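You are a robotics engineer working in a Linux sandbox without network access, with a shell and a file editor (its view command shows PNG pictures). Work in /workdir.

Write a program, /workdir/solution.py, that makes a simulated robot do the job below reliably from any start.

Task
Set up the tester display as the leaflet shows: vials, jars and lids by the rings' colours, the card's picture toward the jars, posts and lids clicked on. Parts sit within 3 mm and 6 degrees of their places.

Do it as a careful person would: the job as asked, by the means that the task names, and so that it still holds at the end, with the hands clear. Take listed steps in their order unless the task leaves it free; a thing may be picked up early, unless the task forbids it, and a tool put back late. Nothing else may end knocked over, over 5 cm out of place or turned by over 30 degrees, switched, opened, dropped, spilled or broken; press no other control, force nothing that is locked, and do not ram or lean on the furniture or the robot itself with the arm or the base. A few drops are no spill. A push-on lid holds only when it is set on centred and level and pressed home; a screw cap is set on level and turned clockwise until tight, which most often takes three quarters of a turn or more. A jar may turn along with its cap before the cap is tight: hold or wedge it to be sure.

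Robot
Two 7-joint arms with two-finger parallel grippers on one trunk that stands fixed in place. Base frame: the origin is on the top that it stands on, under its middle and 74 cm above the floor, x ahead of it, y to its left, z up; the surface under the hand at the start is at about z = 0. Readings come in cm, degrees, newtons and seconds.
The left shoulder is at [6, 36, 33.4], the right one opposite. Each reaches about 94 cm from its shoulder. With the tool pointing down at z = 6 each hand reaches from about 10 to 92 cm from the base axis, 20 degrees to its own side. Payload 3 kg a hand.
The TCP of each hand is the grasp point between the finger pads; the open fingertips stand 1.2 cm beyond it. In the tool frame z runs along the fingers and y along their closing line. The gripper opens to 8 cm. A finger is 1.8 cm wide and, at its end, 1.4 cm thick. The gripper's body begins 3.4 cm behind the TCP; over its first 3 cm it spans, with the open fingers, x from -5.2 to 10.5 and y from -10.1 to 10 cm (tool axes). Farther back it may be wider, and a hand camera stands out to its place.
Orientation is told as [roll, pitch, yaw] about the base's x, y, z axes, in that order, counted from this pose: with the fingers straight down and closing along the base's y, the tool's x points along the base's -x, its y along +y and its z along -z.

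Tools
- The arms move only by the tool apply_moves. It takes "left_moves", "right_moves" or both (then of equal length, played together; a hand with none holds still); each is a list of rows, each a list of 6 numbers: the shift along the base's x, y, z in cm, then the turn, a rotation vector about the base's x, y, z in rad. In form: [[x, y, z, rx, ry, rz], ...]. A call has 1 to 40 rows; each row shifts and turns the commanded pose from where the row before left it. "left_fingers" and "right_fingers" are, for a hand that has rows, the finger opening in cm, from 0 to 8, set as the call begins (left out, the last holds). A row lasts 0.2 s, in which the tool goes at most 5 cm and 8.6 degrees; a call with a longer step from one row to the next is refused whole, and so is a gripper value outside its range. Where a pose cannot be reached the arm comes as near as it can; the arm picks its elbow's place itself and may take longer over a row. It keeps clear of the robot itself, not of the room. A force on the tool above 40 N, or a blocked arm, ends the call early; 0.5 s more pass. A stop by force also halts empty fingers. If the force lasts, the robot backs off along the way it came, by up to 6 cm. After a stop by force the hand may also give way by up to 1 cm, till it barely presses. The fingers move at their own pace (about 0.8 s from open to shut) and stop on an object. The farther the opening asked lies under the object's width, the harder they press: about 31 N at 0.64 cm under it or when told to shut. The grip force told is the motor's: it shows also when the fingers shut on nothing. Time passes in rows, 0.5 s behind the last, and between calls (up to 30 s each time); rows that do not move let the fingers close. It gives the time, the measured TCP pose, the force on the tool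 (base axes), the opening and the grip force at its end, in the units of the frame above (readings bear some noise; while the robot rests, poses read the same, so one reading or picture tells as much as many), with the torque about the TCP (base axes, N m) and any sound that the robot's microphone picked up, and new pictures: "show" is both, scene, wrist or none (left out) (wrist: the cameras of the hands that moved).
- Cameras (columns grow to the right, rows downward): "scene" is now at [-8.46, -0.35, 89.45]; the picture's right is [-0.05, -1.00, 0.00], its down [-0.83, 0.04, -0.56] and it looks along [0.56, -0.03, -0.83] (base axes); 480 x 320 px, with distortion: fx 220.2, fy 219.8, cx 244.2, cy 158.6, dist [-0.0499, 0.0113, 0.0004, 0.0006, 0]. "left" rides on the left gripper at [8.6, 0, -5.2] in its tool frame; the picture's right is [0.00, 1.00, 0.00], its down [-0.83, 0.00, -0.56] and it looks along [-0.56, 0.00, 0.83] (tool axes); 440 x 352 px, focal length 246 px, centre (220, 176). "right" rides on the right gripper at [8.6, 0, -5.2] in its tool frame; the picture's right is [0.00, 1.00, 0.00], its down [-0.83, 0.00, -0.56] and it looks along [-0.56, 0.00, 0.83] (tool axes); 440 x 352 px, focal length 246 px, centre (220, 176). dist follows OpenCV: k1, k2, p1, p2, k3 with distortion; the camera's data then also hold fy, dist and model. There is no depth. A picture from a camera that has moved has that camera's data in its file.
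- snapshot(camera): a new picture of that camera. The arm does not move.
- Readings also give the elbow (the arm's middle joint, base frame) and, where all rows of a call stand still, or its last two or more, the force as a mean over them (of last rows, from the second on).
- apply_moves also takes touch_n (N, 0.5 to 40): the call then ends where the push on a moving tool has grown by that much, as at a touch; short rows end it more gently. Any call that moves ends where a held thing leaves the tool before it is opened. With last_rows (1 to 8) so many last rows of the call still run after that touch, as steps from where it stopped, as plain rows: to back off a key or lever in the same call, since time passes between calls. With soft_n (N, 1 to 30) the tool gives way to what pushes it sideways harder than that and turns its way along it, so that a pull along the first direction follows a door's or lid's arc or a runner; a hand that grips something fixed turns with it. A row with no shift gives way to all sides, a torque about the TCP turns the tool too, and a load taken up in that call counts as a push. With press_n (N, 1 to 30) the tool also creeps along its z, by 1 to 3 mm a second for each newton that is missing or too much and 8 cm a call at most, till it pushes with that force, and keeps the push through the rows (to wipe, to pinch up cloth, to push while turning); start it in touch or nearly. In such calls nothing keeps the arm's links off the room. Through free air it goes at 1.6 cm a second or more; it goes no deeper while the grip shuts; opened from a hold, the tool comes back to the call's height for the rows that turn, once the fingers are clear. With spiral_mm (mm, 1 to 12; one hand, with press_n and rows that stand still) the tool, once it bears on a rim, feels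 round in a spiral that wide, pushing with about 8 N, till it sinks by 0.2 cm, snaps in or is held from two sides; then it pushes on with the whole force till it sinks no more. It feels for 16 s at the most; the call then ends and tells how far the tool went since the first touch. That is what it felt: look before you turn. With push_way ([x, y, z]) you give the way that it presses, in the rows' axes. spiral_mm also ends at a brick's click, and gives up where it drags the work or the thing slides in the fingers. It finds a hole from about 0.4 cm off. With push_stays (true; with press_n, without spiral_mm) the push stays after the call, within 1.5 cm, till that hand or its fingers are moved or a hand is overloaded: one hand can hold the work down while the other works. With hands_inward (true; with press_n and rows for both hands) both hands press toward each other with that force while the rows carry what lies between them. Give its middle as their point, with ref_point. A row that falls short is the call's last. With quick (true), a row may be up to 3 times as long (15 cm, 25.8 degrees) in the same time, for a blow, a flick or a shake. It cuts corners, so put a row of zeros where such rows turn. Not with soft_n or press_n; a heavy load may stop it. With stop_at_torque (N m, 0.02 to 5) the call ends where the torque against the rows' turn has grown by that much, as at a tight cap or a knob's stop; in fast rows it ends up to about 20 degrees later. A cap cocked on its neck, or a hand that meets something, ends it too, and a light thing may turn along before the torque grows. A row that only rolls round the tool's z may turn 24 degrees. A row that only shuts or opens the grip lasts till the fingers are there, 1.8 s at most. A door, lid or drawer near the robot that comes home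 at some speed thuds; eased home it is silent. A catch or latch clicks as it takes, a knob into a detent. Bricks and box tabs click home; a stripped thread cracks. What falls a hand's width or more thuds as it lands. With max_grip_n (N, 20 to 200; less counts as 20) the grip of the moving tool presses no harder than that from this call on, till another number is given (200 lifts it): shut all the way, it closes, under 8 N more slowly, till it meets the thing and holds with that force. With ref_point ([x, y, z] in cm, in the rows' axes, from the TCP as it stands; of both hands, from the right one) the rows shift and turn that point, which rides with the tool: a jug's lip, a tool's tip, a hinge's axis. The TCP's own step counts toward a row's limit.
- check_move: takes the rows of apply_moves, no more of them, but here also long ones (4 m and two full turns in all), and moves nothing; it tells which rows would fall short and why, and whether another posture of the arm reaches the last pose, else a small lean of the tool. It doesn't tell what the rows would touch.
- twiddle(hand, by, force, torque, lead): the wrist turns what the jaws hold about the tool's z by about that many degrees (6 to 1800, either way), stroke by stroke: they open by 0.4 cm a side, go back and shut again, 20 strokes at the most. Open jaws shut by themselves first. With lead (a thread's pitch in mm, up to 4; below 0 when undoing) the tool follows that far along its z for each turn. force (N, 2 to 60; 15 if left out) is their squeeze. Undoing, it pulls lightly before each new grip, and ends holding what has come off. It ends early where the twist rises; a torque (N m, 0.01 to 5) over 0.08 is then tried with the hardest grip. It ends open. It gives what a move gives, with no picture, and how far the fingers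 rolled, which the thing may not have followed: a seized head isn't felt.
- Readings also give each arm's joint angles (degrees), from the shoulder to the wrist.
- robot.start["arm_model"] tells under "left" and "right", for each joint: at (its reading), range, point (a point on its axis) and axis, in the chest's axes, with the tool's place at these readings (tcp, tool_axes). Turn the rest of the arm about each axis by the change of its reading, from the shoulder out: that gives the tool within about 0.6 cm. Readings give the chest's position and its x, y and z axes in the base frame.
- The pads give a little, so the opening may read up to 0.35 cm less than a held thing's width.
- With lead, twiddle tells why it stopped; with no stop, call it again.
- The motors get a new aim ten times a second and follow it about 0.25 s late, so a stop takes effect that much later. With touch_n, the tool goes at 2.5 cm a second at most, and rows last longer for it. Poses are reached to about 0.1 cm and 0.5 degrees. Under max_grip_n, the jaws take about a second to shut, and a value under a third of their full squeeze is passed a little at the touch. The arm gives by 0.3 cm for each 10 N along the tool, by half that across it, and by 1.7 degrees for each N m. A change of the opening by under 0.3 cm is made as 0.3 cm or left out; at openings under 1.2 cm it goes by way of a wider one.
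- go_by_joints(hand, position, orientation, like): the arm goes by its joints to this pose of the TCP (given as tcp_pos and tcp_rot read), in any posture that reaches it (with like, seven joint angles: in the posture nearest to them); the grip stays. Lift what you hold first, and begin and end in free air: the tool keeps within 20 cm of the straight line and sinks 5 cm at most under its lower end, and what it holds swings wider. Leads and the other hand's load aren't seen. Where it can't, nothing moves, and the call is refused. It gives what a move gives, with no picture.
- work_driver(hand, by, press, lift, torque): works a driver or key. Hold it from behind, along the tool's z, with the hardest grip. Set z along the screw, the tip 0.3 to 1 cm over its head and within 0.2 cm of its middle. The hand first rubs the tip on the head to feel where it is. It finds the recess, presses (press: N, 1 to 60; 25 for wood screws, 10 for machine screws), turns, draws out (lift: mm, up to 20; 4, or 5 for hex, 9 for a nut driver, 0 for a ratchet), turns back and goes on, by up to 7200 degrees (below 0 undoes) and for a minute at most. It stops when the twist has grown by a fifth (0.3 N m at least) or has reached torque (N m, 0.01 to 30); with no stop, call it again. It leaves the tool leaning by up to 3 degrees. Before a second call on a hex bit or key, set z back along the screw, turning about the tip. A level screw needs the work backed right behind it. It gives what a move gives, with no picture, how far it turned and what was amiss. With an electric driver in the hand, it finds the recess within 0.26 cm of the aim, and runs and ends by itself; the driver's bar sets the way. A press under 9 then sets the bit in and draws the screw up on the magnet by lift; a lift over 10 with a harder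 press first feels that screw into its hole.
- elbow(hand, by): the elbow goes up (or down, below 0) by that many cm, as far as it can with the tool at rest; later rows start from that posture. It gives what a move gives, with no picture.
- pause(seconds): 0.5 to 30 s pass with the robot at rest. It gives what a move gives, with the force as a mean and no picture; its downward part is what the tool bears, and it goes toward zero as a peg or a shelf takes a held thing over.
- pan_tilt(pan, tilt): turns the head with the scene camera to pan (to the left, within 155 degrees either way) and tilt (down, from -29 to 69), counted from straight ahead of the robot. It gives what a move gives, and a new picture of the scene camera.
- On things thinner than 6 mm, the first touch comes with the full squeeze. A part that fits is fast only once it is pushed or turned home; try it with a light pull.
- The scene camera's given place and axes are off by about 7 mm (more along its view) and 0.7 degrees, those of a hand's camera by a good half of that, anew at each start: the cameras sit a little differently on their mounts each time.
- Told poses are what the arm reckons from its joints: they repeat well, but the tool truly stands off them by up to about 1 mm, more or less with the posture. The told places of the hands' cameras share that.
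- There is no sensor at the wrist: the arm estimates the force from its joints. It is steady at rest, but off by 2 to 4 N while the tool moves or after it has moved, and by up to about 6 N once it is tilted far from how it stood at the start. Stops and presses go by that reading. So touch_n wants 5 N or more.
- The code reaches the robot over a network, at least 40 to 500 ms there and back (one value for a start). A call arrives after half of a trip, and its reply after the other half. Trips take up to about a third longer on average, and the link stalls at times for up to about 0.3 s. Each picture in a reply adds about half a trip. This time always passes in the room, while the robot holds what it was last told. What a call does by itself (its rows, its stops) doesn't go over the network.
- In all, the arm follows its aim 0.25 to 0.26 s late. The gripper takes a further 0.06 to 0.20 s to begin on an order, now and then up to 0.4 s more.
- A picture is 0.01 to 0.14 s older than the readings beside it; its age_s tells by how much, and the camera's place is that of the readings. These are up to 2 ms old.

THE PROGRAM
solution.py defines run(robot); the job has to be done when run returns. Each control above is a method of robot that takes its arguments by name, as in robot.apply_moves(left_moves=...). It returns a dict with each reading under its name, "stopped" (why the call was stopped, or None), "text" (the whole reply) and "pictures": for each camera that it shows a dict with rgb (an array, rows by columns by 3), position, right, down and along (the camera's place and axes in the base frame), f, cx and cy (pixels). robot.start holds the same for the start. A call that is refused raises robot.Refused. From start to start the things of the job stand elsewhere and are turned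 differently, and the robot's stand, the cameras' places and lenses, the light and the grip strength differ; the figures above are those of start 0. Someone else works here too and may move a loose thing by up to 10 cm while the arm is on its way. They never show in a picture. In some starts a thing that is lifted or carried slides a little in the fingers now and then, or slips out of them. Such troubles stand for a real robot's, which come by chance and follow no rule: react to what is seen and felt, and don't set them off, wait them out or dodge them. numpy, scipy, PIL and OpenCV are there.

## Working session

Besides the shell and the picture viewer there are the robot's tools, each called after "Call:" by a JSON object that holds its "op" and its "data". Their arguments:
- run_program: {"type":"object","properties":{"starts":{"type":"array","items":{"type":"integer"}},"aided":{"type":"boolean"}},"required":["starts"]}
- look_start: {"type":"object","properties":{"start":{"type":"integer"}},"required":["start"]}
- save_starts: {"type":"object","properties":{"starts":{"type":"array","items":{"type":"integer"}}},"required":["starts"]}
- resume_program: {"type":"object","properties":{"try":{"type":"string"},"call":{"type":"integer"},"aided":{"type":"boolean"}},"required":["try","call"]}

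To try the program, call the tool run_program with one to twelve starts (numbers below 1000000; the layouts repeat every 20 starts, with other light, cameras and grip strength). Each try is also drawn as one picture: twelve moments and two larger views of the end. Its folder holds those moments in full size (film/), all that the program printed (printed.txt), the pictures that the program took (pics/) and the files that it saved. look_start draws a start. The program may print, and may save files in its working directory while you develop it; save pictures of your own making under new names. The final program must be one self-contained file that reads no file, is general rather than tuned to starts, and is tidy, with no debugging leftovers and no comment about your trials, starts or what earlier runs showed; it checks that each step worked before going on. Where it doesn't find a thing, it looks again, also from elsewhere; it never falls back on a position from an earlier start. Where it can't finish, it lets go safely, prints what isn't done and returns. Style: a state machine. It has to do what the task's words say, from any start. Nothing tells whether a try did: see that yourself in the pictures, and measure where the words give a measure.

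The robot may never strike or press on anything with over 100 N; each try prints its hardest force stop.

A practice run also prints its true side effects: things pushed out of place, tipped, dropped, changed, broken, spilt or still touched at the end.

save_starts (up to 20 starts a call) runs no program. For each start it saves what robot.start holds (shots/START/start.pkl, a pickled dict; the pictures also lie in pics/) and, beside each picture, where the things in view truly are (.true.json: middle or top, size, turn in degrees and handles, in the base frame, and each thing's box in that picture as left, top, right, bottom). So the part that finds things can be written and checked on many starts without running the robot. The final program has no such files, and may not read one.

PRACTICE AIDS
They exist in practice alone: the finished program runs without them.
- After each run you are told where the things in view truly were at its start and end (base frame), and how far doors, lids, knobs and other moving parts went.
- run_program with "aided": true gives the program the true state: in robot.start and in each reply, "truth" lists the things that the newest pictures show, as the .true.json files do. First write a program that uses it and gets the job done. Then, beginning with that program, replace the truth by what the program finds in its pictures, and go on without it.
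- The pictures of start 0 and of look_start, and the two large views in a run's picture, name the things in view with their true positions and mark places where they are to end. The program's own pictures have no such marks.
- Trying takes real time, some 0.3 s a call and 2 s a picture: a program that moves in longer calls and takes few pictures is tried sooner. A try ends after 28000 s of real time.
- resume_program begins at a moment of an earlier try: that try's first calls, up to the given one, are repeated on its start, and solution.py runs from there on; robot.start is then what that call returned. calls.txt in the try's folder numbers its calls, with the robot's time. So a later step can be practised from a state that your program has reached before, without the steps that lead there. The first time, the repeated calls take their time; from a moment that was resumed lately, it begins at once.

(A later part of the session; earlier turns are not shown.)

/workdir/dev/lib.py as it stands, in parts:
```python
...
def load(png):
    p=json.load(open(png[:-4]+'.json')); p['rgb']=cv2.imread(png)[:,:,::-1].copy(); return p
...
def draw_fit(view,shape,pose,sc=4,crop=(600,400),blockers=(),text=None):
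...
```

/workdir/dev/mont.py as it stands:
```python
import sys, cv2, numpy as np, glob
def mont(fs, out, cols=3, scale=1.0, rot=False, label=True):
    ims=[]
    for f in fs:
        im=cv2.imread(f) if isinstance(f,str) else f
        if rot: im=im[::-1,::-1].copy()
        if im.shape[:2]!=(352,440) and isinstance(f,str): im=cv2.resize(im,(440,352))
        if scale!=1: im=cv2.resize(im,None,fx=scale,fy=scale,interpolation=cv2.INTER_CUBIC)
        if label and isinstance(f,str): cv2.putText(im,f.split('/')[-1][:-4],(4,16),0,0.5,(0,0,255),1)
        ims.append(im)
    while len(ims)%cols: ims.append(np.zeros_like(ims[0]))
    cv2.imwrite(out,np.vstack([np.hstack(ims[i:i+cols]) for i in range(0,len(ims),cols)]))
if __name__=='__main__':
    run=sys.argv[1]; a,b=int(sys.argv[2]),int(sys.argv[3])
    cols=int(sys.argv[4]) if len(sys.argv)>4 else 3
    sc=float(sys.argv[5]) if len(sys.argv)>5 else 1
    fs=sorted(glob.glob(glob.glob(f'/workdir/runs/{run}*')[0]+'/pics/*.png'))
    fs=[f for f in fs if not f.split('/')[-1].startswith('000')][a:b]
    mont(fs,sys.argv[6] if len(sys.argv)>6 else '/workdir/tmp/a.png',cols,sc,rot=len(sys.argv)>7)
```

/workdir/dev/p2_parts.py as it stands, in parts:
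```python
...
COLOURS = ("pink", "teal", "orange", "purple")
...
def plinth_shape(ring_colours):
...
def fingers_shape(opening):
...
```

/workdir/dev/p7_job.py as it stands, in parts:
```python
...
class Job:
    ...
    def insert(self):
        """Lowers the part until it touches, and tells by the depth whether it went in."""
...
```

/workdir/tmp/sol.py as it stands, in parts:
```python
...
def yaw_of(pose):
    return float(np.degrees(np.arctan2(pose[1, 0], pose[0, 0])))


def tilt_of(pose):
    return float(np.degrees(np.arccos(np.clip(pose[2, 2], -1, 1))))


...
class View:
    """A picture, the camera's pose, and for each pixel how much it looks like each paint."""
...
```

View /workdir/runs/012_start0/film.png

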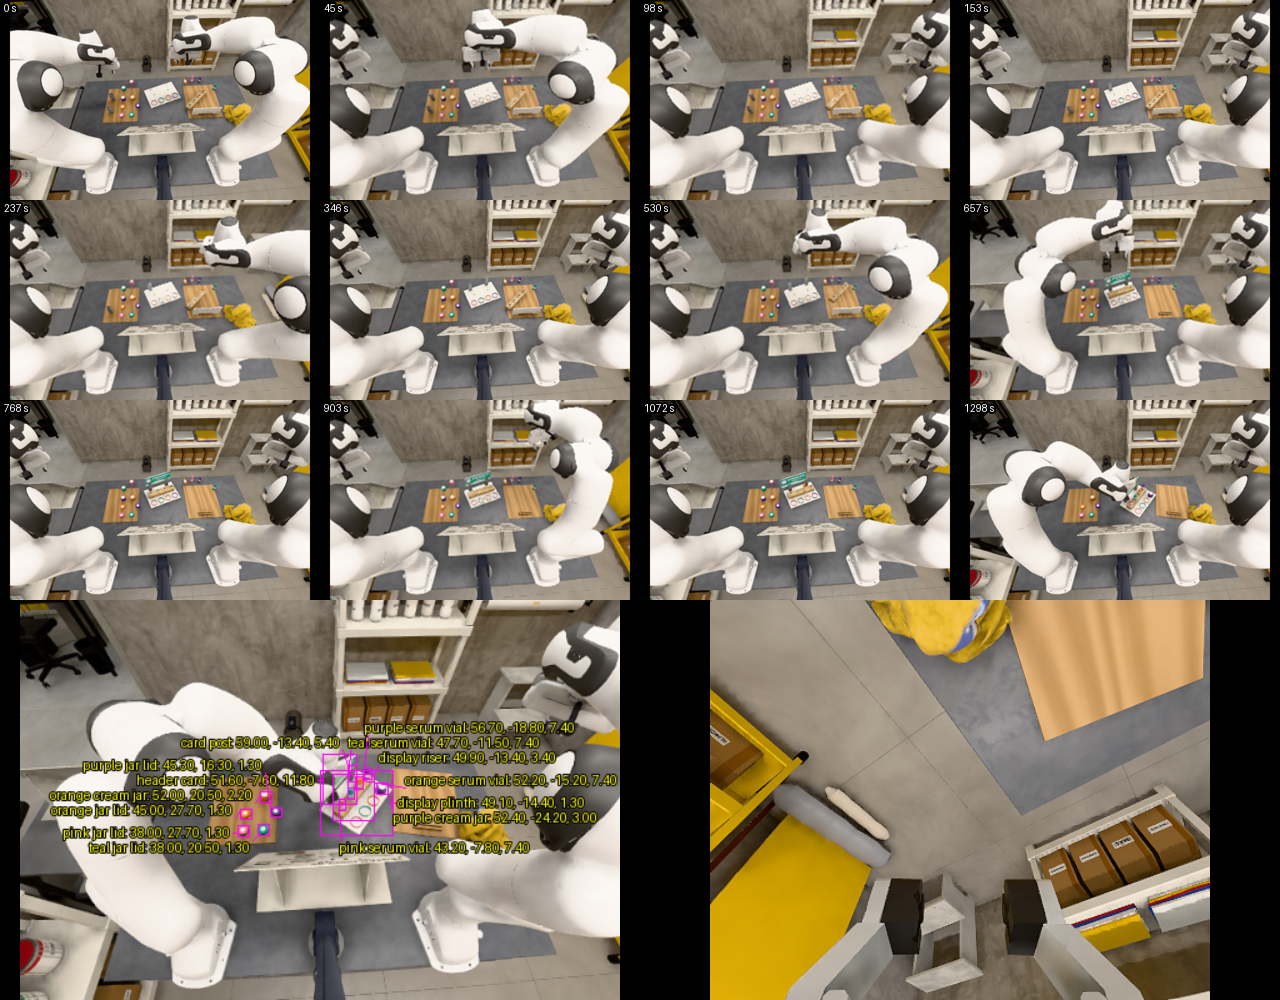

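```bash
cd /workdir; sed -n '99,155p;281,319p' runs/012_start0/log.txt | cut -c1-215
```

```text
[ 53   104s r  92] == choose_part None 
[ 53   104s r  92]   plan post (52.07,35.56,0.18) y89.3 t0.6 ('left', (0, 6.0, 1.8, 0.0, 0.0, 0.0), -91, -70, np.float64(0.65)) 0.0s
[ 53   104s r  92]   plan post (40.93,35.49,0.37) y88.6 t0.7 ('left', (0, 6.0, 1.8, 0.0, 0.0, 0.0), -91, -70, np.float64(1.17)) 0.0s
[ 53   104s r  92] == approach post 
[ 53   104s r  92]   plan post (52.07,35.56,0.18) y89.3 t0.6 ('left', (0, 6.0, 1.8, 0.0, 0.0, 0.0), -91, -70, np.float64(0.65)) 0.0s
[ 54   105s r  92]     apply l 1  [76.22, 17.78, 34.03] [-0.1, 18.1, 179.9] F [0.1, -0.2, 0.4] g 8.02 J [15, 22, 0, 92, -7, 48, -161] ez 59.49  
[ 55   107s r  94]     go_by l 0  [52.09, 35.61, 34.01] [0.2, -0.1, -90.6] F [0.7, -0.3, -0.5] g 8.02 J [1, -15, -1, 134, 0, 61, -90] ez 66.13  
[ 56   109s r  95]     apply l 4 {'left_fingers': 8.0} [52.13, 35.55, 18.26] [-0.1, -0.1, -90.8] F [-0.4, 0.2, 0.7] g 8.02 J [2, 0, -1, 144, 0, 36, -90] ez 65.1  
[ 57   109s r  95]     pic 14 left
[ 57   109s r  95]   match 14 post q0.66 v1.00 (51.95,35.39,0.23) y92.8 t0.8 d [-0.12 -0.17  0.04]
[ 57   109s r  96]   plan post (51.95,35.48,0.46) y92.1 t0.5 ('left', (0, 6.0, 1.8, 0.0, 0.0, 0.0), -88, -70, np.float64(0.64)) 0.0s
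[ 58   110s r  96]     apply l 2 {'left_fingers': 3.1} [51.92, 35.42, 10.66] [-0.1, 0.4, -88.1] F [0.5, 0.3, 0.0] g 3.12 J [2, 10, -1, 145, 0, 24, -87] ez 62.99  
[ 59   110s r  97]     pic 15 left
[ 59   110s r  97]   match 15 post q0.52 v1.00 (51.94,35.38,0.52) y90.2 t0.4 d [-0.01 -0.1   0.06]
[ 59   110s r  97]   match 15 post q0.46 v0.41 (40.42,35.14,-0.08) y90.4 t1.1 d [-0.1  -0.13  0.11]
[ 59   110s r  97] == grasp post 
[ 60   111s r  98]     apply l 1  [51.99, 35.44, 9.92] [-0.1, -0.1, -88.6] F [-0.6, -0.4, 0.8] g 3.12 J [1, 12, -1, 145, 0, 23, -88] ez 62.7  
[ 61   113s r  99]     apply l 7 {'touch_n': 9} [52.01, 35.4, 6.47] [-0.2, -0.1, -89.1] F [0.3, -0.4, 0.8] g 3.12 J [1, 18, 0, 144, 0, 18, -89] ez 61.09  
[ 62   114s r 100]     apply l 1  [52.0, 35.4, 6.51] [0.4, -0.1, -89.1] F [1.0, 0.6, 0.5] g 3.12 J [1, 17, 0, 145, 0, 18, -89] ez 61.11  
[ 63   115s r 100]     apply l 1  [51.91, 35.53, 6.51] [-0.2, -0.1, -88.6] F [0.2, 0.3, 0.2] g 3.12 J [1, 17, 0, 144, 1, 18, -88] ez 61.11  
[ 64   115s r 101]     apply l 1  [51.98, 35.32, 6.48] [-0.2, -0.1, -89.1] F [-0.8, -0.3, 0.3] g 3.12 J [1, 17, 0, 144, 0, 18, -89] ez 61.11  
[ 65   116s r 101]     apply l 1  [52.02, 35.42, 6.6] [0.4, 0.4, -89.1] F [0.2, -0.6, -0.5] g 3.12 J [2, 17, -1, 145, 0, 18, -88] ez 61.1  
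[ 66   117s r 103]     apply l 1 {'left_fingers': 0.0} [51.93, 35.44, 6.59] [0.4, 0.4, -89.1] F [-1.2, 0.6, 0.4] g 1.82 J [2, 17, -1, 145, 0, 18, -88] ez 61.2  
[ 67   119s r 105]     apply l 4  [51.88, 35.45, 9.56] [0.3, 0.4, -89.1] F [-1.1, 1.3, -2.2] g 1.79 J [2, 12, -1, 146, -1, 22, -88] ez 62.59  
[ 67   119s r 105] == carry post 
[ 68   120s r 106]     apply l 1  [51.87, 35.45, 11.56] [0.4, 0.4, -89.1] F [1.5, -0.6, -0.7] g 1.79 J [2, 9, -1, 146, -1, 25, -88] ez 63.39  
[ 69   122s r 109]     apply l 10  [59.51, 6.69, 11.55] [0.0, 0.2, -70.6] F [-0.1, 1.1, -0.9] g 1.79 J [24, 28, 5, 114, -4, 38, -39] ez 57.41  
[ 70   123s r 110]     apply l 1  [59.51, 6.78, 9.17] [0.2, 0.5, -70.0] F [0.4, 0.4, 0.8] g 1.79 J [24, 31, 4, 114, -4, 36, -38] ez 56.4  
[ 70   123s r 110] == align post 
[ 71   123s r 110]     pic 16 left
[ 71   123s r 111]   held post q0.75 v0.58 meas [ 0.04 -0.04 -0.01 -0.19  1.04 -0.04] sd [0.02 0.01 0.03 0.1  0.3  0.55] used [ 0.03 -0.04 -0.01 -0.16  0.91 -0.02]
[ 71   123s r 111]   match 16 plinth q0.59 v0.65 (55.04,-2.12,-0.04) y-70.3 t0.1 d [-0.14  0.12  0.17]
[ 71   123s r 111] == insert post 
[ 72   124s r 112]     apply l 1  [59.39, 6.99, 8.66] [-0.6, -0.7, -70.1] F [-1.1, -0.3, 0.0] g 1.79 J [23, 31, 5, 114, -3, 35, -40] ez 56.2  
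[ 73   125s r 113]     apply l 1  [59.37, 6.98, 8.64] [0.1, -0.4, -70.6] F [-0.2, -0.2, -0.5] g 1.79 J [24, 31, 5, 115, -4, 34, -40] ez 56.3  
[ 74   126s r 114]     apply l 1  [59.35, 6.91, 8.56] [-0.3, -0.6, -70.3] F [0.0, 0.4, 0.7] g 1.79 J [24, 31, 5, 114, -4, 34, -40] ez 56.19  
[ 75   126s r 115]     apply l 1  [59.37, 7.03, 8.55] [-0.3, -0.6, -70.3] F [0.5, 0.9, 0.1] g 1.79 J [23, 31, 5, 115, -4, 34, -40] ez 56.21  
[ 76   127s r 116]     apply l 1  [59.5, 7.04, 8.63] [-0.3, -0.6, -70.3] F [0.1, 0.2, -0.4] g 1.79 J [23, 31, 5, 114, -4, 34, -40] ez 56.21  
[ 77   129s r 119]     apply l 8 {'touch_n': 7.0} [59.38, 6.88, 7.52] [-0.3, -0.5, -70.3] F [-0.1, 1.1, 2.0] g 1.79 J [24, 32, 5, 114, -4, 33, -39] ez 55.6 STOP stopped in row 8 (left hand): the force on the tool ch
[ 77   129s r 119] == press post h0.10 off [-0.02 -0.08]
[ 78   132s r 123]     apply l 10 {'press_n': 18, 'push_way': [0, 0, -1]} [59.48, 6.86, 7.46] [-0.3, -0.5, -70.3] F [-3.5, 2.0, 17.3] g 1.79 J [24, 33, 5, 114, -4, 33, -40] ez 55.61  
[ 79   134s r 127]     apply l 10 {'press_n': 29, 'push_way': [0, 0, -1]} [59.45, 6.77, 7.35] [0.1, -0.7, -70.3] F [-9.7, 4.5, 28.4] g 1.79 J [24, 33, 5, 114, -4, 33, -39] ez 55.51  HEARD snap
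[ 79   134s r 127] == release post h-0.07 off [ 0.1 -0.2]
[ 80   135s r 128]     apply l 1  [59.41, 6.79, 7.34] [0.2, -0.9, -70.3] F [0.5, -1.9, 10.9] g 1.79 J [24, 33, 5, 114, -4, 32, -39] ez 55.59  
[ 81   137s r 130]     apply l 1 {'left_fingers': 2.4} [59.41, 6.79, 7.34] [0.2, -0.8, -70.3] F [-1.3, 0.9, 1.1] g 2.39 J [24, 33, 5, 114, -4, 32, -39] ez 55.59  
[ 82   138s r 131]     apply l 3  [59.18, 7.02, 11.35] [-0.3, -0.6, -70.3] F [-0.4, -0.2, -1.5] g 2.39 J [23, 28, 6, 115, -3, 37, -40] ez 57.59  
[ 83   139s r 131]     apply l 1  [59.43, 6.74, 11.75] [0.1, -0.8, -70.2] F [0.3, 0.7, -0.9] g 2.39 J [23, 28, 6, 115, -4, 37, -39] ez 57.6  
[ 83   139s r 131] == verify post h-0.08 off [ 0.07 -0.19]
[ 84   140s r 132]     apply l 2  [59.38, 6.75, 16.75] [0.1, -0.8, -70.3] F [0.0, 1.6, 0.2] g 2.39 J [22, 22, 6, 115, -3, 43, -40] ez 59.6  
[ 85   140s r 133]     pic 17 left
[ 85   140s r 133]   match 17 plinth q0.68 v0.92 (55.07,-2.13,-0.09) y-70.1 t0.1 d [ 0.03 -0.01 -0.05]
[ 85   140s r 133]   match 17 post q0.26 v1.00 (59.55,6.59,1.20) y-67.0 t1.5 d [ 0.12 -0.09 -0.05]
[ 85   140s r 133] !! TROUBLE verify post it does not sit in its place
[ 85   140s r 133] == recover post 
[ 86   141s r 133]     apply l 1 {'left_fingers': 2.99} [59.41, 6.75, 16.75] [0.1, -0.8, -70.2] F [0.0, 1.6, 0.4] g 3.0 J [22, 22, 6, 115, -3, 43, -40] ez 59.6  
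[ 87   144s r 135]     apply l 9  [59.48, 6.75, 34.02] [0.2, -0.8, -70.2] F [0.4, 0.1, -0.3] g 3.0 J [21, 10, 8, 105, -1, 65, -41] ez 63.11  
[ 87   144s r 135] == choose_part post 
[180   296s r 264] == grasp post 
[181   298s r 265]     apply l 1  [41.0, 35.52, 10.04] [-0.1, -0.3, -90.1] F [-0.1, 0.2, 1.2] g 3.12 J [2, -2, -1, 165, 1, 17, -90] ez 65.2  
[182   299s r 266]     apply l 7 {'touch_n': 9} [40.88, 35.41, 6.52] [0.0, 0.2, -90.1] F [1.5, -0.1, 0.1] g 3.12 J [2, 7, -1, 164, 0, 9, -89] ez 63.81  
[183   300s r 266]     apply l 1  [40.92, 35.49, 6.51] [-0.1, 0.2, -90.1] F [-0.8, 0.1, 0.4] g 3.12 J [2, 7, -1, 164, 0, 9, -89] ez 63.81  
[184   301s r 268]     apply l 1 {'left_fingers': 0.0} [40.92, 35.46, 6.52] [-0.1, -0.2, -90.4] F [-1.4, 0.8, 0.5] g 1.79 J [1, 7, 0, 164, 1, 9, -90] ez 63.8  
[185   303s r 269]     apply l 4  [40.89, 35.45, 9.57] [-0.1, -0.1, -90.4] F [0.1, 0.7, -1.0] g 1.79 J [1, -1, 0, 165, 0, 16, -90] ez 65.1  
[185   303s r 269] == carry post 
[186   303s r 270]     apply l 1  [40.93, 35.42, 11.5] [-0.1, -0.1, -90.4] F [0.7, 1.2, -2.4] g 1.79 J [1, -5, 0, 165, 0, 20, -90] ez 65.61  
[187   307s r 275]     apply l 16  [64.16, -6.25, 11.43] [0.2, 0.0, -70.0] F [-0.5, 0.4, -1.6] g 1.79 J [30, 45, 8, 84, -8, 51, -30] ez 49.9  
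[188   308s r 276]     apply l 1  [64.12, -6.4, 9.35] [0.4, -0.4, -70.1] F [0.2, -0.6, 0.3] g 1.79 J [30, 47, 8, 84, -8, 48, -30] ez 49.0  
[188   308s r 276] == align post 
[189   308s r 277]     pic 40 left
[189   308s r 277]   held post q0.67 v0.58 meas [-0.15 -0.04  0.12  0.38  1.67 -0.  ] sd [0.02 0.01 0.03 0.09 0.32 0.53] used [-0.09 -0.03  0.05  0.33  1.24 -0.01]
[189   308s r 277]   match 40 plinth q0.71 v0.28 (55.16,-2.19,-0.05) y-70.2 t0.2 d [ 0.09 -0.05  0.04]
[189   308s r 277] == insert post 
[190   309s r 278]     apply l 1  [64.15, -6.13, 8.58] [0.3, -1.3, -70.1] F [-0.5, -0.4, -0.1] g 1.79 J [29, 47, 8, 86, -8, 46, -30] ez 48.91  
[191   310s r 279]     apply l 1  [64.12, -6.23, 8.56] [0.3, -1.3, -70.1] F [-0.8, -0.9, -0.2] g 1.79 J [29, 47, 8, 86, -8, 46, -30] ez 48.79  
[192   310s r 280]     apply l 1  [64.09, -6.22, 8.53] [0.8, -1.5, -70.6] F [0.4, 0.2, 0.3] g 1.79 J [29, 47, 8, 86, -8, 46, -30] ez 48.9  
[193   311s r 281]     apply l 1  [64.12, -6.23, 8.54] [0.3, -1.3, -70.1] F [-0.3, 0.3, -0.1] g 1.79 J [29, 47, 8, 86, -8, 46, -30] ez 48.8  
[194   312s r 282]     apply l 1  [64.11, -6.22, 8.52] [0.3, -1.3, -70.1] F [-0.5, 0.4, -0.1] g 1.79 J [29, 47, 8, 86, -8, 46, -30] ez 48.8  
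[195   314s r 285]     apply l 7 {'touch_n': 7.0} [64.15, -6.19, 7.41] [0.8, -1.1, -70.1] F [-1.8, -0.1, 4.7] g 1.79 J [30, 48, 8, 85, -8, 45, -30] ez 48.2  
[195   314s r 285] == press post h0.03 off [0.05 0.04]
[196   316s r 289]     apply l 10 {'press_n': 18, 'push_way': [0, 0, -1]} [64.25, -6.25, 7.38] [0.9, -1.1, -70.1] F [-4.5, 1.6, 18.0] g 1.79 J [30, 49, 8, 85, -8, 46, -30] ez 48.11  
[197   319s r 293]     apply l 10 {'press_n': 29, 'push_way': [0, 0, -1]} [64.26, -6.3, 7.26] [1.0, -1.4, -70.0] F [-11.0, 6.4, 28.6] g 1.79 J [30, 49, 8, 85, -8, 45, -30] ez 48.1  HEARD snap
[197   319s r 293] == release post h-0.11 off [ 0.19 -0.09]
[198   320s r 294]     apply l 1  [64.21, -6.24, 7.25] [1.1, -1.6, -70.0] F [6.4, -6.2, 9.0] g 1.79 J [30, 48, 8, 86, -8, 44, -30] ez 48.2  
[199   322s r 296]     apply l 1 {'left_fingers': 2.4} [64.22, -6.23, 7.24] [1.0, -1.5, -70.0] F [0.0, -0.2, -0.4] g 2.39 J [30, 48, 8, 86, -8, 45, -30] ez 48.2  
[200   323s r 297]     apply l 3  [64.0, -6.07, 11.11] [0.8, -1.0, -70.0] F [-0.1, -0.6, -0.2] g 2.39 J [29, 44, 8, 87, -8, 48, -30] ez 50.3  
[201   324s r 298]     apply l 1  [64.21, -6.17, 11.65] [1.1, -1.6, -70.0] F [-1.1, 0.3, -1.3] g 2.39 J [29, 44, 8, 87, -8, 48, -30] ez 50.48  
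[201   324s r 298] == verify post h-0.13 off [ 0.15 -0.03]
[202   325s r 298]     apply l 2  [64.19, -6.22, 16.59] [1.0, -1.6, -70.0] F [0.1, 0.2, -0.6] g 2.39 J [29, 40, 9, 86, -7, 53, -30] ez 52.51  
[203   325s r 299]     pic 41 left
[203   325s r 299]   match 41 plinth q0.83 v0.47 (55.06,-2.02,-0.06) y-70.0 t0.2 d [-0.1   0.17 -0.01]
[203   325s r 299]   match 41 post q0.42 v0.95 (64.24,-6.44,1.13) y-70.2 t0.6 d [-0.04 -0.24 -0.06]
[203   325s r 299] !! TROUBLE verify post it does not sit in its place
[203   325s r 299] == recover post 
[204   326s r 299]     apply l 1 {'left_fingers': 2.99} [64.21, -6.22, 16.63] [1.1, -1.6, -70.0] F [-0.2, 0.5, -1.2] g 3.0 J [29, 40, 9, 86, -7, 53, -30] ez 52.6  
[205   328s r 301]     apply l 9  [64.18, -6.18, 33.99] [1.1, -1.6, -70.0] F [-0.4, 0.2, -1.3] g 3.0 J [28, 31, 11, 75, -6, 73, -31] ez 56.38  
[205   328s r 301] == choose_part post 
```

```bash
cd /workdir; sed -n '464,620p' runs/012_start0/log.txt | grep -v "find [0-9]* post" | cut -c1-200
```

```text
[299   487s r 454] == choose_part post 
[299   487s r 454]   plan riser (48.01,-27.75,0.49) y133.8 t0.2 ('right', (0, 2.8, 4.4, 0.0, 0.0, 0.0), 134, 110, np.float64(0.67)) 0.0s
[299   487s r 454] == size_up riser 
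[300   489s r 455]     apply r 1  [50.59, -9.1, 33.96] [-0.3, 18.1, -60.1] F [-0.1, 1.6, 0.6] g 8.02 J [22, -4, 4, 122, 20, 65, 76] ez 65.49  
[301   492s r 458]     go_by r 0  [48.1, -27.58, 33.99] [0.1, 15.1, 43.6] F [0.8, -0.2, -0.9] g 8.02 J [15, -13, -1, 130, -8, 77, -26] ez 66.01  
[302   493s r 459]     apply r 4 {'right_fingers': 8.0} [48.2, -27.71, 21.47] [0.0, 15.1, 44.1] F [0.5, 1.5, -1.1] g 8.02 J [15, -3, -1, 139, -9, 58, -24] ez 65.4  
[303   493s r 459]     pic 64 right
[303   493s r 460]   find 64 riser q0.71 v1.00 (48.00,-27.77,0.47) y133.7 t0.9
[303   493s r 460] == approach riser 
[303   493s r 460]   plan riser (48.00,-27.77,0.47) y133.7 t0.9 ('right', (0, 2.8, 4.4, 0.0, 0.0, 0.0), 134, 110, np.float64(0.67)) 0.0s
[304   495s r 462]     apply r 4  [48.15, -27.64, 34.0] [0.0, 15.0, 44.1] F [-0.4, 0.3, 0.3] g 8.02 J [15, -13, 0, 130, -8, 76, -27] ez 65.99  
[305   498s r 464]     go_by r 0  [48.05, -27.75, 34.04] [1.0, 0.0, 133.6] F [0.7, 0.6, 1.2] g 8.02 J [12, -21, -1, 139, -1, 62, -122] ez 65.91  
[306   500s r 465]     apply r 5 {'right_fingers': 8.0} [48.07, -27.76, 14.5] [1.0, -0.1, 133.6] F [1.0, -0.1, 1.1] g 8.02 J [13, 0, -2, 150, -1, 30, -122] ez 64.89  
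[307   500s r 465]     pic 65 right
[307   500s r 465]   match 65 riser q0.76 v0.84 (47.98,-27.75,0.48) y133.7 t0.5 d [-0.01  0.02  0.01]
[307   500s r 465]   plan riser (47.99,-27.76,0.48) y133.7 t0.7 ('right', (0, 2.8, 4.4, 0.0, 0.0, 0.0), 134, 110, np.float64(0.68)) 0.0s
[308   501s r 467]     apply r 2 {'right_fingers': 5.7} [47.96, -27.76, 6.65] [-0.2, 0.1, 134.0] F [0.3, 1.4, 0.0] g 5.7 J [12, 14, -1, 150, 1, 15, -123] ez 62.1  
[309   501s r 467]     pic 66 right
[309   501s r 467]   match 66 riser q0.01 v0.82 (48.01,-27.81,0.55) y133.5 t3.1 d [ 0.02 -0.06  0.08]
[309   501s r 468]   find 66 riser q0.00 v0.00 
[309   501s r 468] !! TROUBLE approach riser it is not where it was
[309   501s r 468] == recover riser 
[310   503s r 470]     apply r 1 {'right_fingers': 6.3} [47.95, -27.75, 6.65] [-0.2, 0.2, 134.0] F [0.5, 1.4, 0.1] g 6.31 J [12, 14, -1, 150, 1, 15, -123] ez 62.1  
[311   507s r 472]     apply r 14  [47.92, -27.7, 33.99] [-0.2, 0.2, 134.0] F [-0.2, 0.3, 0.3] g 6.31 J [12, -21, -1, 140, 0, 61, -122] ez 65.82  
[311   507s r 472] == choose_part riser 
[311   507s r 472] == find_parts riser 
[312   510s r 475]     go_by r 0  [42.0, -61.25, 42.01] [0.3, 0.0, -35.0] F [1.0, 0.7, 0.5] g 6.31 J [-33, -22, -2, 128, 0, 73, 0] ez 65.8  
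[313   515s r 478]     go_by l 0  [60.44, 6.1, 34.02] [-0.1, 18.1, 149.9] F [0.0, 2.0, -0.3] g 7.98 J [28, 4, 0, 118, 0, 40, -182] ez 64.38  
[314   516s r 479]     apply l 2 {'left_fingers': 8.0} [60.45, 6.19, 29.73] [0.0, 18.2, 150.1] F [-0.8, 0.2, 0.4] g 7.98 J [28, 7, 1, 121, 1, 34, -182] ez 63.79  
[315   516s r 479]     pic 67 left
[315   516s r 482]   find 67 riser q0.00 v0.00 
[316   520s r 484]     apply l 2  [60.42, 6.18, 34.01] [0.2, 17.8, 150.1] F [-0.1, -0.4, -1.1] g 7.98 J [28, 4, 1, 118, 1, 40, -182] ez 64.41  
[317   525s r 489]     go_by l 0  [42.04, 61.26, 41.98] [0.0, 0.1, 35.1] F [-0.1, -0.8, 0.4] g 7.98 J [-33, -22, -2, 128, -1, 73, 0] ez 65.81  
[318   530s r 492]     go_by r 0  [65.15, -5.85, 33.98] [0.0, 18.1, -150.2] F [0.6, 1.7, 0.7] g 6.31 J [23, 11, 4, 109, 0, 42, -183] ez 62.79  
[319   531s r 493]     apply r 2 {'right_fingers': 8.0} [65.07, -5.92, 29.78] [0.1, 18.0, -149.6] F [0.3, 0.0, -0.9] g 8.02 J [23, 14, 4, 112, 0, 37, -184] ez 62.21  
[320   531s r 494]     pic 68 right
[320   531s r 496]   find 68 riser q0.85 v0.59 (54.43,-31.94,0.39) y132.8 t0.4
[320   531s r 497] == choose_part riser 
[320   531s r 497]   plan riser (54.43,-31.94,0.39) y132.8 t0.4 ('right', (0, 2.8, 4.4, 0.0, 0.0, 0.0), 133, 110, np.float64(0.69)) 0.0s
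[320   531s r 497] == size_up riser 
[321   535s r 499]     apply r 2  [65.06, -5.91, 34.02] [0.1, 17.9, -149.6] F [-0.1, -0.2, 0.0] g 8.02 J [22, 11, 5, 109, 0, 42, -184] ez 62.89  
[322   540s r 502]     go_by r 0  [54.52, -31.86, 34.03] [-0.1, 15.0, 42.7] F [-0.6, 1.4, 0.9] g 8.02 J [16, -4, -8, 120, -9, 76, -31] ez 65.4  
[323   541s r 503]     apply r 4 {'right_fingers': 8.0} [54.58, -31.84, 21.36] [0.0, 15.1, 42.8] F [-0.1, 1.3, -0.4] g 8.02 J [15, 6, -8, 129, -9, 59, -30] ez 64.1  
[324   541s r 503]     pic 69 right
[324   541s r 504]   find 69 riser q0.73 v1.00 (54.58,-31.91,0.46) y133.0 t0.5
[324   541s r 504] == approach riser 
[324   541s r 504]   plan riser (54.58,-31.91,0.46) y133.0 t0.5 ('right', (0, 2.8, 4.4, 0.0, 0.0, 0.0), 133, 110, np.float64(0.69)) 0.0s
[325   543s r 506]     apply r 4  [54.56, -31.89, 34.02] [0.0, 15.0, 42.8] F [0.3, 0.8, -0.1] g 8.02 J [15, -3, -7, 120, -9, 76, -31] ez 65.42  
[326   546s r 508]     go_by r 0  [54.56, -31.89, 34.04] [0.2, 0.1, 133.0] F [-0.3, 1.5, 1.3] g 8.02 J [6, -10, -2, 129, 0, 61, -128] ez 66.0  
[327   548s r 509]     apply r 5 {'right_fingers': 8.0} [54.66, -31.86, 14.41] [-0.3, -0.2, 132.9] F [0.8, 1.0, 1.0] g 8.02 J [6, 8, -2, 140, 1, 32, -129] ez 63.52  
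[328   548s r 509]     pic 70 right
[328   548s r 509]   match 70 riser q0.71 v0.84 (54.48,-31.91,0.48) y133.0 t0.4 d [-0.1  -0.    0.03]
[328   548s r 510]   plan riser (54.53,-31.91,0.48) y133.0 t0.4 ('right', (0, 2.8, 4.4, 0.0, 0.0, 0.0), 133, 110, np.float64(0.69)) 0.0s
[329   549s r 510]     apply r 2 {'right_fingers': 5.7} [54.53, -31.91, 6.76] [0.1, 0.1, 133.0] F [-0.2, 0.5, 0.5] g 5.7 J [6, 20, -1, 139, 1, 21, -128] ez 60.4  
[330   549s r 511]     pic 71 right
[330   549s r 511]   match 71 riser q0.72 v0.83 (54.53,-31.87,0.48) y132.9 t0.2 d [-0.    0.04 -0.  ]
[330   549s r 511] == grasp riser 
[331   550s r 512]     apply r 1  [54.55, -31.91, 6.09] [0.1, 0.1, 133.0] F [0.3, 0.1, 1.3] g 5.7 J [6, 21, -1, 139, 1, 20, -128] ez 59.99  
[332   552s r 513]     apply r 6 {'touch_n': 9} [54.5, -31.86, 3.18] [0.2, 0.1, 133.0] F [-0.3, 1.3, -0.4] g 5.7 J [6, 26, -1, 138, 0, 17, -128] ez 58.41  
[333   552s r 514]     apply r 1  [54.53, -31.97, 3.31] [-0.2, -0.3, 132.9] F [-0.2, 1.4, 0.5] g 5.7 J [5, 25, 0, 138, 1, 17, -129] ez 58.39  
[334   553s r 514]     apply r 1  [54.55, -31.85, 3.31] [0.2, 0.1, 133.0] F [0.8, 1.1, -0.2] g 5.7 J [6, 25, -1, 138, 0, 17, -128] ez 58.41  
[335   554s r 515]     apply r 1  [54.55, -31.9, 3.31] [-0.5, 0.1, 132.9] F [-0.3, 1.9, 0.2] g 5.7 J [5, 25, 0, 138, 1, 16, -129] ez 58.4  
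[336   556s r 517]     apply r 1 {'right_fingers': 0.0} [54.53, -31.94, 3.32] [-0.3, 0.1, 133.0] F [-1.7, 2.2, 3.0] g 4.37 J [5, 25, 0, 138, 1, 16, -129] ez 58.4  
[337   557s r 519]     apply r 4  [54.57, -31.93, 6.28] [-0.3, 0.1, 133.0] F [-0.2, 0.7, -2.3] g 4.37 J [5, 20, 0, 139, 0, 20, -128] ez 60.12  
[337   557s r 519] == carry riser 
[338   558s r 520]     apply r 1  [54.55, -31.94, 7.32] [-0.3, 0.1, 133.0] F [0.8, 0.0, -1.6] g 4.37 J [5, 19, 0, 140, 0, 21, -128] ez 60.68  
[339   560s r 524]     apply r 11  [56.47, -1.5, 7.31] [-0.2, -0.4, 109.9] F [0.3, -0.5, -2.2] g 4.37 J [34, 33, 0, 114, 0, 33, -76] ez 55.41  
[340   561s r 525]     apply r 1  [56.33, -1.64, 6.37] [-0.1, 0.0, 110.0] F [-0.6, 0.0, -1.5] g 4.37 J [34, 34, 0, 114, 0, 32, -76] ez 54.99  
[340   561s r 525] == align riser 
[341   561s r 525]     pic 72 right
[341   561s r 525]   held riser q0.69 v0.48 meas [-0.04 -0.01  0.01 -0.35 -0.25  0.17] sd [0.   0.01 0.   0.1  0.05 0.04] used [-0.03 -0.01  0.01 -0.29 -0.24  0.15]
[341   561s r 525]   match 72 plinth q0.82 v0.45 (55.08,-2.10,-0.19) y-70.1 t0.1 d [ 0.02 -0.09 -0.12]
[341   561s r 525] == insert riser 
[342   562s r 527]     apply r 1  [56.43, -1.61, 5.49] [0.1, 0.5, 110.0] F [1.0, -0.2, -1.2] g 4.37 J [34, 35, 0, 113, -1, 32, -75] ez 54.38  
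[343   563s r 528]     apply r 1  [56.41, -1.76, 5.39] [-0.3, 0.7, 110.5] F [1.6, 1.0, -1.4] g 4.37 J [35, 35, 0, 113, -1, 31, -75] ez 54.49  
[344   564s r 529]     apply r 1  [56.45, -1.67, 5.45] [-0.1, 0.0, 109.9] F [0.8, 0.9, -2.7] g 4.37 J [34, 35, 0, 113, 0, 32, -76] ez 54.51  
[345   565s r 529]     apply r 1  [56.43, -1.65, 5.45] [-0.1, 0.0, 110.0] F [0.7, 0.8, -2.7] g 4.37 J [34, 35, 0, 113, 0, 32, -75] ez 54.51  
[346   565s r 530]     apply r 1  [56.32, -1.61, 5.5] [-0.3, 0.7, 110.0] F [0.8, 1.0, -2.1] g 4.37 J [35, 35, 0, 113, -1, 32, -75] ez 54.52  
[347   568s r 534]     apply r 9 {'touch_n': 7.0} [56.46, -1.66, 4.11] [-0.3, 0.5, 110.0] F [0.1, 1.4, 0.5] g 4.37 J [34, 37, 0, 113, -1, 30, -75] ez 53.69 STOP stopped in row 9 (right hand): the forc
[347   568s r 534] == release riser h0.05 off [0.06 0.01]
[348   569s r 535]     apply r 1  [56.43, -1.67, 4.15] [-0.3, 0.5, 110.0] F [-0.3, 1.5, -0.9] g 4.37 J [34, 37, 0, 113, -1, 30, -75] ez 53.69  
[349   570s r 536]     apply r 1 {'right_fingers': 5.0} [56.43, -1.67, 4.16] [-0.3, 0.5, 110.0] F [0.1, 1.2, 0.3] g 4.98 J [34, 37, 0, 113, -1, 30, -75] ez 53.69  
[350   572s r 537]     apply r 3  [56.45, -1.72, 7.84] [-0.3, 0.5, 110.0] F [0.3, 0.7, 1.4] g 4.98 J [34, 32, 0, 114, -1, 34, -75] ez 55.71  
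[350   572s r 537] == verify riser h0.10 off [ 0.03 -0.  ]
[351   572s r 538]     apply r 2  [56.44, -1.72, 12.86] [-0.3, 0.5, 110.0] F [-0.6, 0.4, 0.4] g 4.98 J [34, 26, 1, 114, -2, 39, -75] ez 58.01  
[352   572s r 538]     pic 73 right
[352   572s r 539]   match 73 plinth q0.71 v0.73 (55.11,-2.12,-0.23) y-70.0 t0.2 d [ 0.03 -0.02 -0.04]
[352   572s r 539]   match 73 riser q0.86 v0.84 (56.47,-1.67,1.27) y-70.1 t0.1 d [-0.   -0.03  0.01]
[352   572s r 539] == choose_part riser 
[352   572s r 539]   plan card (36.19,-32.62,0.67) y89.9 t1.0 ('left', (-2.5, 7.2, 0.4, 0.0, 0.0, 0.0), 90, -70, np.float64(2.0)) 0.0s
[352   572s r 539] == size_up card 
[353   575s r 540]     apply r 6  [56.41, -1.75, 33.95] [-0.2, 0.6, 110.0] F [0.3, 1.1, 0.1] g 4.98 J [32, 10, 2, 104, -1, 66, -75] ez 62.99  
[354   578s r 543]     go_by r 0  [41.93, -61.24, 41.99] [-0.1, -0.3, -35.0] F [0.4, 1.0, -0.5] g 4.98 J [-34, -22, -1, 129, 0, 73, 0] ez 65.79  
[355   581s r 546]     go_by l 0  [31.46, -32.6, 33.95] [0.1, 0.0, -0.1] F [0.6, 1.1, 0.2] g 7.98 J [68, 36, 2, 66, -1, 79, 70] ez 54.29  
[356   582s r 547]     apply l 3 {'left_fingers': 8.0} [31.52, -32.49, 23.35] [0.0, 0.0, -0.1] F [-0.8, 0.0, 1.5] g 7.98 J [68, 38, 2, 77, -1, 65, 70] ez 53.1  
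[357   582s r 547]     pic 74 left
[357   582s r 548]   find 74 card q0.96 v1.00 (36.28,-32.43,0.64) y89.9 t1.2
[357   582s r 548] == approach card 
[357   582s r 548]   plan card (36.28,-32.43,0.64) y89.9 t1.2 ('left', (-2.5, 7.2, 0.4, 0.0, 0.0, 0.0), 90, -70, np.float64(1.89)) 0.0s
[358   584s r 549]     apply l 3  [31.42, -32.46, 33.95] [0.1, 0.0, -0.1] F [0.0, 0.3, -1.8] g 7.98 J [68, 35, 2, 66, -2, 78, 70] ez 54.39  
[359   591s r 555]     go_by l 0  [36.17, -35.0, 33.96] [-1.0, -0.1, 89.7] F [-0.6, 0.7, -0.4] g 7.98 J [66, 51, 4, 40, -4, 89, -202] ez 46.9  
[360   593s r 556]     apply l 4 {'left_fingers': 8.0} [36.14, -34.88, 19.2] [-1.4, -0.5, 90.3] F [-1.4, 0.2, -0.6] g 7.98 J [66, 50, 2, 62, -4, 67, -201] ez 47.09  
[361   593s r 557]     pic 75 left
[361   593s r 557]   match 75 card q1.00 v1.00 (36.22,-32.58,0.70) y89.8 t0.9 d [-0.05 -0.15  0.05]
[361   593s r 557]   plan card (36.26,-32.46,0.60) y89.7 t0.8 ('left', (-2.5, 7.2, 0.4, 0.0, 0.0, 0.0), 90, -70, np.float64(1.96)) 0.0s
[362   594s r 558]     apply l 2 {'left_fingers': 1.7000000000000002} [36.15, -35.0, 11.09] [0.1, 0.0, 89.7] F [0.3, 0.6, 1.0] g 1.71 J [64, 57, 4, 63, -4, 60, -202] ez 43.8  
[363   594s r 558]     pic 76 left
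[363   594s r 558]   match 76 card q0.99 v0.85 (36.16,-32.46,0.58) y89.8 t0.2 d [-0.09 -0.01 -0.02]
[363   594s r 558] == grasp card 
[364   595s r 559]     apply l 1  [36.13, -35.02, 10.47] [0.1, 0.0, 89.7] F [-0.7, 1.0, -0.1] g 1.71 J [64, 57, 4, 63, -4, 60, -202] ez 43.49  
[365   597s r 560]     apply l 6 {'touch_n': 9} [36.15, -34.88, 7.73] [0.1, 0.0, 89.7] F [0.0, 0.6, 1.1] g 1.71 J [64, 60, 4, 63, -4, 58, -202] ez 42.2  
[366   598s r 561]     apply l 1  [36.13, -35.0, 7.75] [0.1, 0.0, 89.7] F [0.1, -0.1, -0.5] g 1.71 J [64, 60, 4, 62, -4, 58, -202] ez 42.0  
[367   599s r 561]     apply l 1  [36.17, -34.97, 7.76] [-0.4, 0.0, 89.7] F [-0.1, -0.9, 0.5] g 1.71 J [64, 60, 4, 63, -5, 57, -201] ez 42.19  
[368   600s r 563]     apply l 1 {'left_fingers': 0.0} [36.17, -34.96, 7.83] [-0.4, 0.0, 89.7] F [-0.5, -1.8, 0.3] g 0.42 J [64, 60, 4, 63, -5, 57, -201] ez 42.19  
[369   601s r 565]     apply l 4  [36.19, -34.96, 10.86] [-0.4, 0.1, 89.7] F [0.3, -0.2, -2.2] g 0.42 J [65, 57, 2, 64, -3, 59, -202] ez 43.79  
[369   601s r 565] == carry card 
[370   602s r 567]     apply l 3  [36.18, -34.94, 17.26] [-0.3, -0.1, 89.7] F [-1.0, 0.1, -0.5] g 0.42 J [65, 52, 4, 63, -4, 65, -202] ez 46.5  
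[371   608s r 577]     apply l 26  [60.88, 2.77, 17.59] [-0.2, 0.3, -70.2] F [-0.5, -0.3, -0.3] g 0.42 J [66, 33, -39, 105, 26, 52, -55] ez 56.42  
[371   608s r 577] == align card 
[372   608s r 578]     pic 77 left
[372   608s r 579]   held card q0.48 v0.61 meas [ 1.31 -0.04  0.49 -0.35  7.16  0.67] sd [0.06 0.06 0.04 0.38 0.34 0.06] used [ 1.31 -0.04  0.49 -0.35  7.16  0.67]
[372   608s r 579]   match 77 plinth q0.73 v0.71 (55.00,-2.07,-0.06) y-70.0 t0.0 d [-0.11  0.05  0.17]
[373   611s r 583]     apply l 2  [61.04, 2.36, 17.94] [-0.7, -7.3, -68.9] F [-1.0, 0.5, -1.3] g 0.42 J [64, 30, -36, 108, 32, 45, -59] ez 57.5  
[374   611s r 583]     pic 78 left
[374   611s r 585]   held card q0.59 v0.58 meas [ 0.1   0.12  0.1  -0.67  0.6  -0.01] sd [0.08 0.05 0.04 0.31 0.4  0.05] used [ 0.03  0.06  0.04 -0.36  0.2   0.  ]
[374   611s r 585]   match 78 plinth q0.73 v0.63 (55.08,-1.99,-0.08) y-70.0 t0.1 d [ 0.08  0.08 -0.02]
[374   611s r 585] == insert card 
[375   613s r 588]     apply l 1  [61.1, 2.47, 17.09] [-0.6, -7.2, -69.4] F [-1.0, 1.8, 1.1] g 0.42 J [63, 31, -35, 108, 32, 45, -60] ez 57.07  
[376   614s r 589]     apply l 1  [61.08, 2.43, 17.09] [-0.6, -7.2, -69.5] F [-0.8, 1.9, 0.9] g 0.42 J [63, 31, -35, 108, 32, 45, -60] ez 57.18  
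[377   617s r 595]     apply l 12 {'touch_n': 7.0} [61.09, 2.37, 15.65] [-0.4, -6.9, -69.3] F [0.5, 1.7, -0.3] g 0.42 J [62, 32, -34, 108, 33, 43, -60] ez 56.49 STOP stopped in row 12 (left hand): the
[377   617s r 595] == release card h0.54 off [ 0.04 -0.01]
[378   618s r 596]     apply l 1  [61.1, 2.35, 15.65] [-0.4, -7.0, -69.3] F [0.3, 1.7, -0.6] g 0.42 J [62, 32, -34, 108, 33, 43, -60] ez 56.49  
[379   619s r 598]     apply l 1 {'left_fingers': 1.0} [61.07, 2.42, 15.65] [-0.6, -7.5, -69.2] F [-0.8, 0.4, -0.5] g 0.99 J [62, 32, -34, 109, 33, 43, -61] ez 56.62  
[380   620s r 599]     apply l 3  [61.04, 2.47, 18.94] [-0.6, -7.5, -69.3] F [-0.3, 1.0, -1.1] g 0.99 J [63, 28, -35, 108, 30, 46, -58] ez 58.01  
[380   620s r 599] == verify card h0.56 off [ 0.03 -0.04]
[381   621s r 599]     apply l 2  [61.03, 2.46, 23.96] [-0.6, -7.4, -69.2] F [-0.7, 0.0, -0.4] g 0.99 J [64, 24, -37, 107, 25, 51, -55] ez 59.7  
[382   621s r 600]     pic 79 left
[382   621s r 600]   match 79 plinth q0.66 v0.67 (55.07,-2.03,-0.13) y-70.0 t0.1 d [-0.01 -0.03 -0.05]
[382   621s r 600]   match 79 card q0.72 v0.99 (61.86,0.19,7.97) y-70.0 t1.8 d [ 0.08 -0.16 -0.07]
[382   621s r 600] !! TROUBLE verify card it does not sit in its place
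[382   621s r 600] == recover card 
[383   622s r 601]     apply l 1 {'left_fingers': 1.5899999999999999} [61.04, 2.45, 23.95] [-0.6, -7.4, -69.2] F [-0.6, 0.2, -0.3] g 1.6 J [64, 24, -37, 107, 25, 51, -55] ez 59.7  
[384   624s r 602]     apply l 6  [60.97, 2.44, 34.07] [-0.6, -7.5, -69.2] F [-2.1, 0.1, -1.4] g 1.6 J [67, 17, -41, 101, 19, 62, -50] ez 61.7  
[384   624s r 602] == choose_part card 
[384   624s r 602]   plan card (61.86,0.19,7.97) y-70.0 t1.8 ('left', (-2.5, 7.2, 0.4, 0.0, 0.0, 0.0), -70, -70, np.float64(0.7)) 0.0s
[384   624s r 602] == size_up card 
[385   626s r 604]     go_by l 0  [66.26, 1.92, 33.98] [-0.1, 0.0, -160.3] F [-0.1, 0.0, -1.3] g 1.6 J [28, 26, 2, 81, -1, 73, -130] ez 58.11  
[386   628s r 605]     apply l 1 {'left_fingers': 8.0} [66.29, 1.91, 30.55] [-0.2, -0.1, -159.9] F [-0.4, -0.5, 0.9] g 7.94 J [28, 27, 2, 84, -1, 69, -130] ez 57.69  
[387   628s r 606]     pic 80 left
[387   628s r 606]   find 80 card q0.00 v0.00 
[387   628s r 606] !! TROUBLE size_up card it is not where it was
```

```bash
cd /workdir; cat >> dev/lib.py <<'E'

class Run:
    def __init__(s,name):
        s.dir=glob.glob(f'/workdir/runs/{name}*')[0] if not name.startswith('/') else name
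        s.rec=pickle.load(open(s.dir+'/rec.pkl','rb'))
        s.pics=[f for f in sorted(glob.glob(s.dir+'/pics/*.png'),key=lambda f:int(f.split('/')[-1].split('_')[0])) if not f.split('/')[-1].startswith('000_')]
        s.first=min(r['n'] for r in s.rec) if s.rec else 1
        s.off=0
    def view(s,r):
        v=View(load(s.pics[r['n']-1-s.off]),r['gains'],r['mount'])
        if r['tool'] is not None: v.blockers=[(fingers_shape(r['gap']),r['tool'])]
        return v
    def get(s,n,thing=None,kind=None): return [r for r in s.rec if r['n']==n and (thing is None or r['thing']==thing) and (kind is None or r['kind']==kind)]
    def show(s,n,thing,sc=4,crop=(560,460),kind=None,i=-1):
        r=s.get(n,thing,kind)[i]
        return draw_fit(s.view(r),shape_of(thing),r['pose'],sc,crop,others(r),f"{n} {thing} q{r['q']:.2f}")
_sh={}
def shape_of(name):
    if name not in _sh:
        w=name.split()
        _sh[name]=plinth_shape(COLOURS) if name=='plinth' else globals()[w[-1]+'_shape'](*w[:-1])
    return _sh[name]
def others(r): return [(shape_of(n),p) for n,p in r['others']]
def ps(p): return f'({p[0,3]:.2f},{p[1,3]:.2f},{p[2,3]:.2f}) y{yaw_of(p):.1f} t{tilt_of(p):.1f}'
E
cat > tmp/v.py <<'E'
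import sys; sys.path.insert(0,'/workdir/dev')
from lib import *
R=Run('012')
mont([R.show(14,'post',3),R.show(15,'post',2),R.show(16,'post',1.5),R.show(17,'post',2.5),R.show(41,'post',2.5),R.show(40,'post',1.5)],'/workdir/tmp/m.png',3)
mont([R.show(77,'card',1.6,(704,563)),R.show(78,'card',1.6,(704,563)),R.show(76,'card',1.6,(704,563)),R.show(79,'card',1.6,(704,563))],'/workdir/tmp/m2.png',2)
E
python3 tmp/v.py
```

```text
(no output)
```

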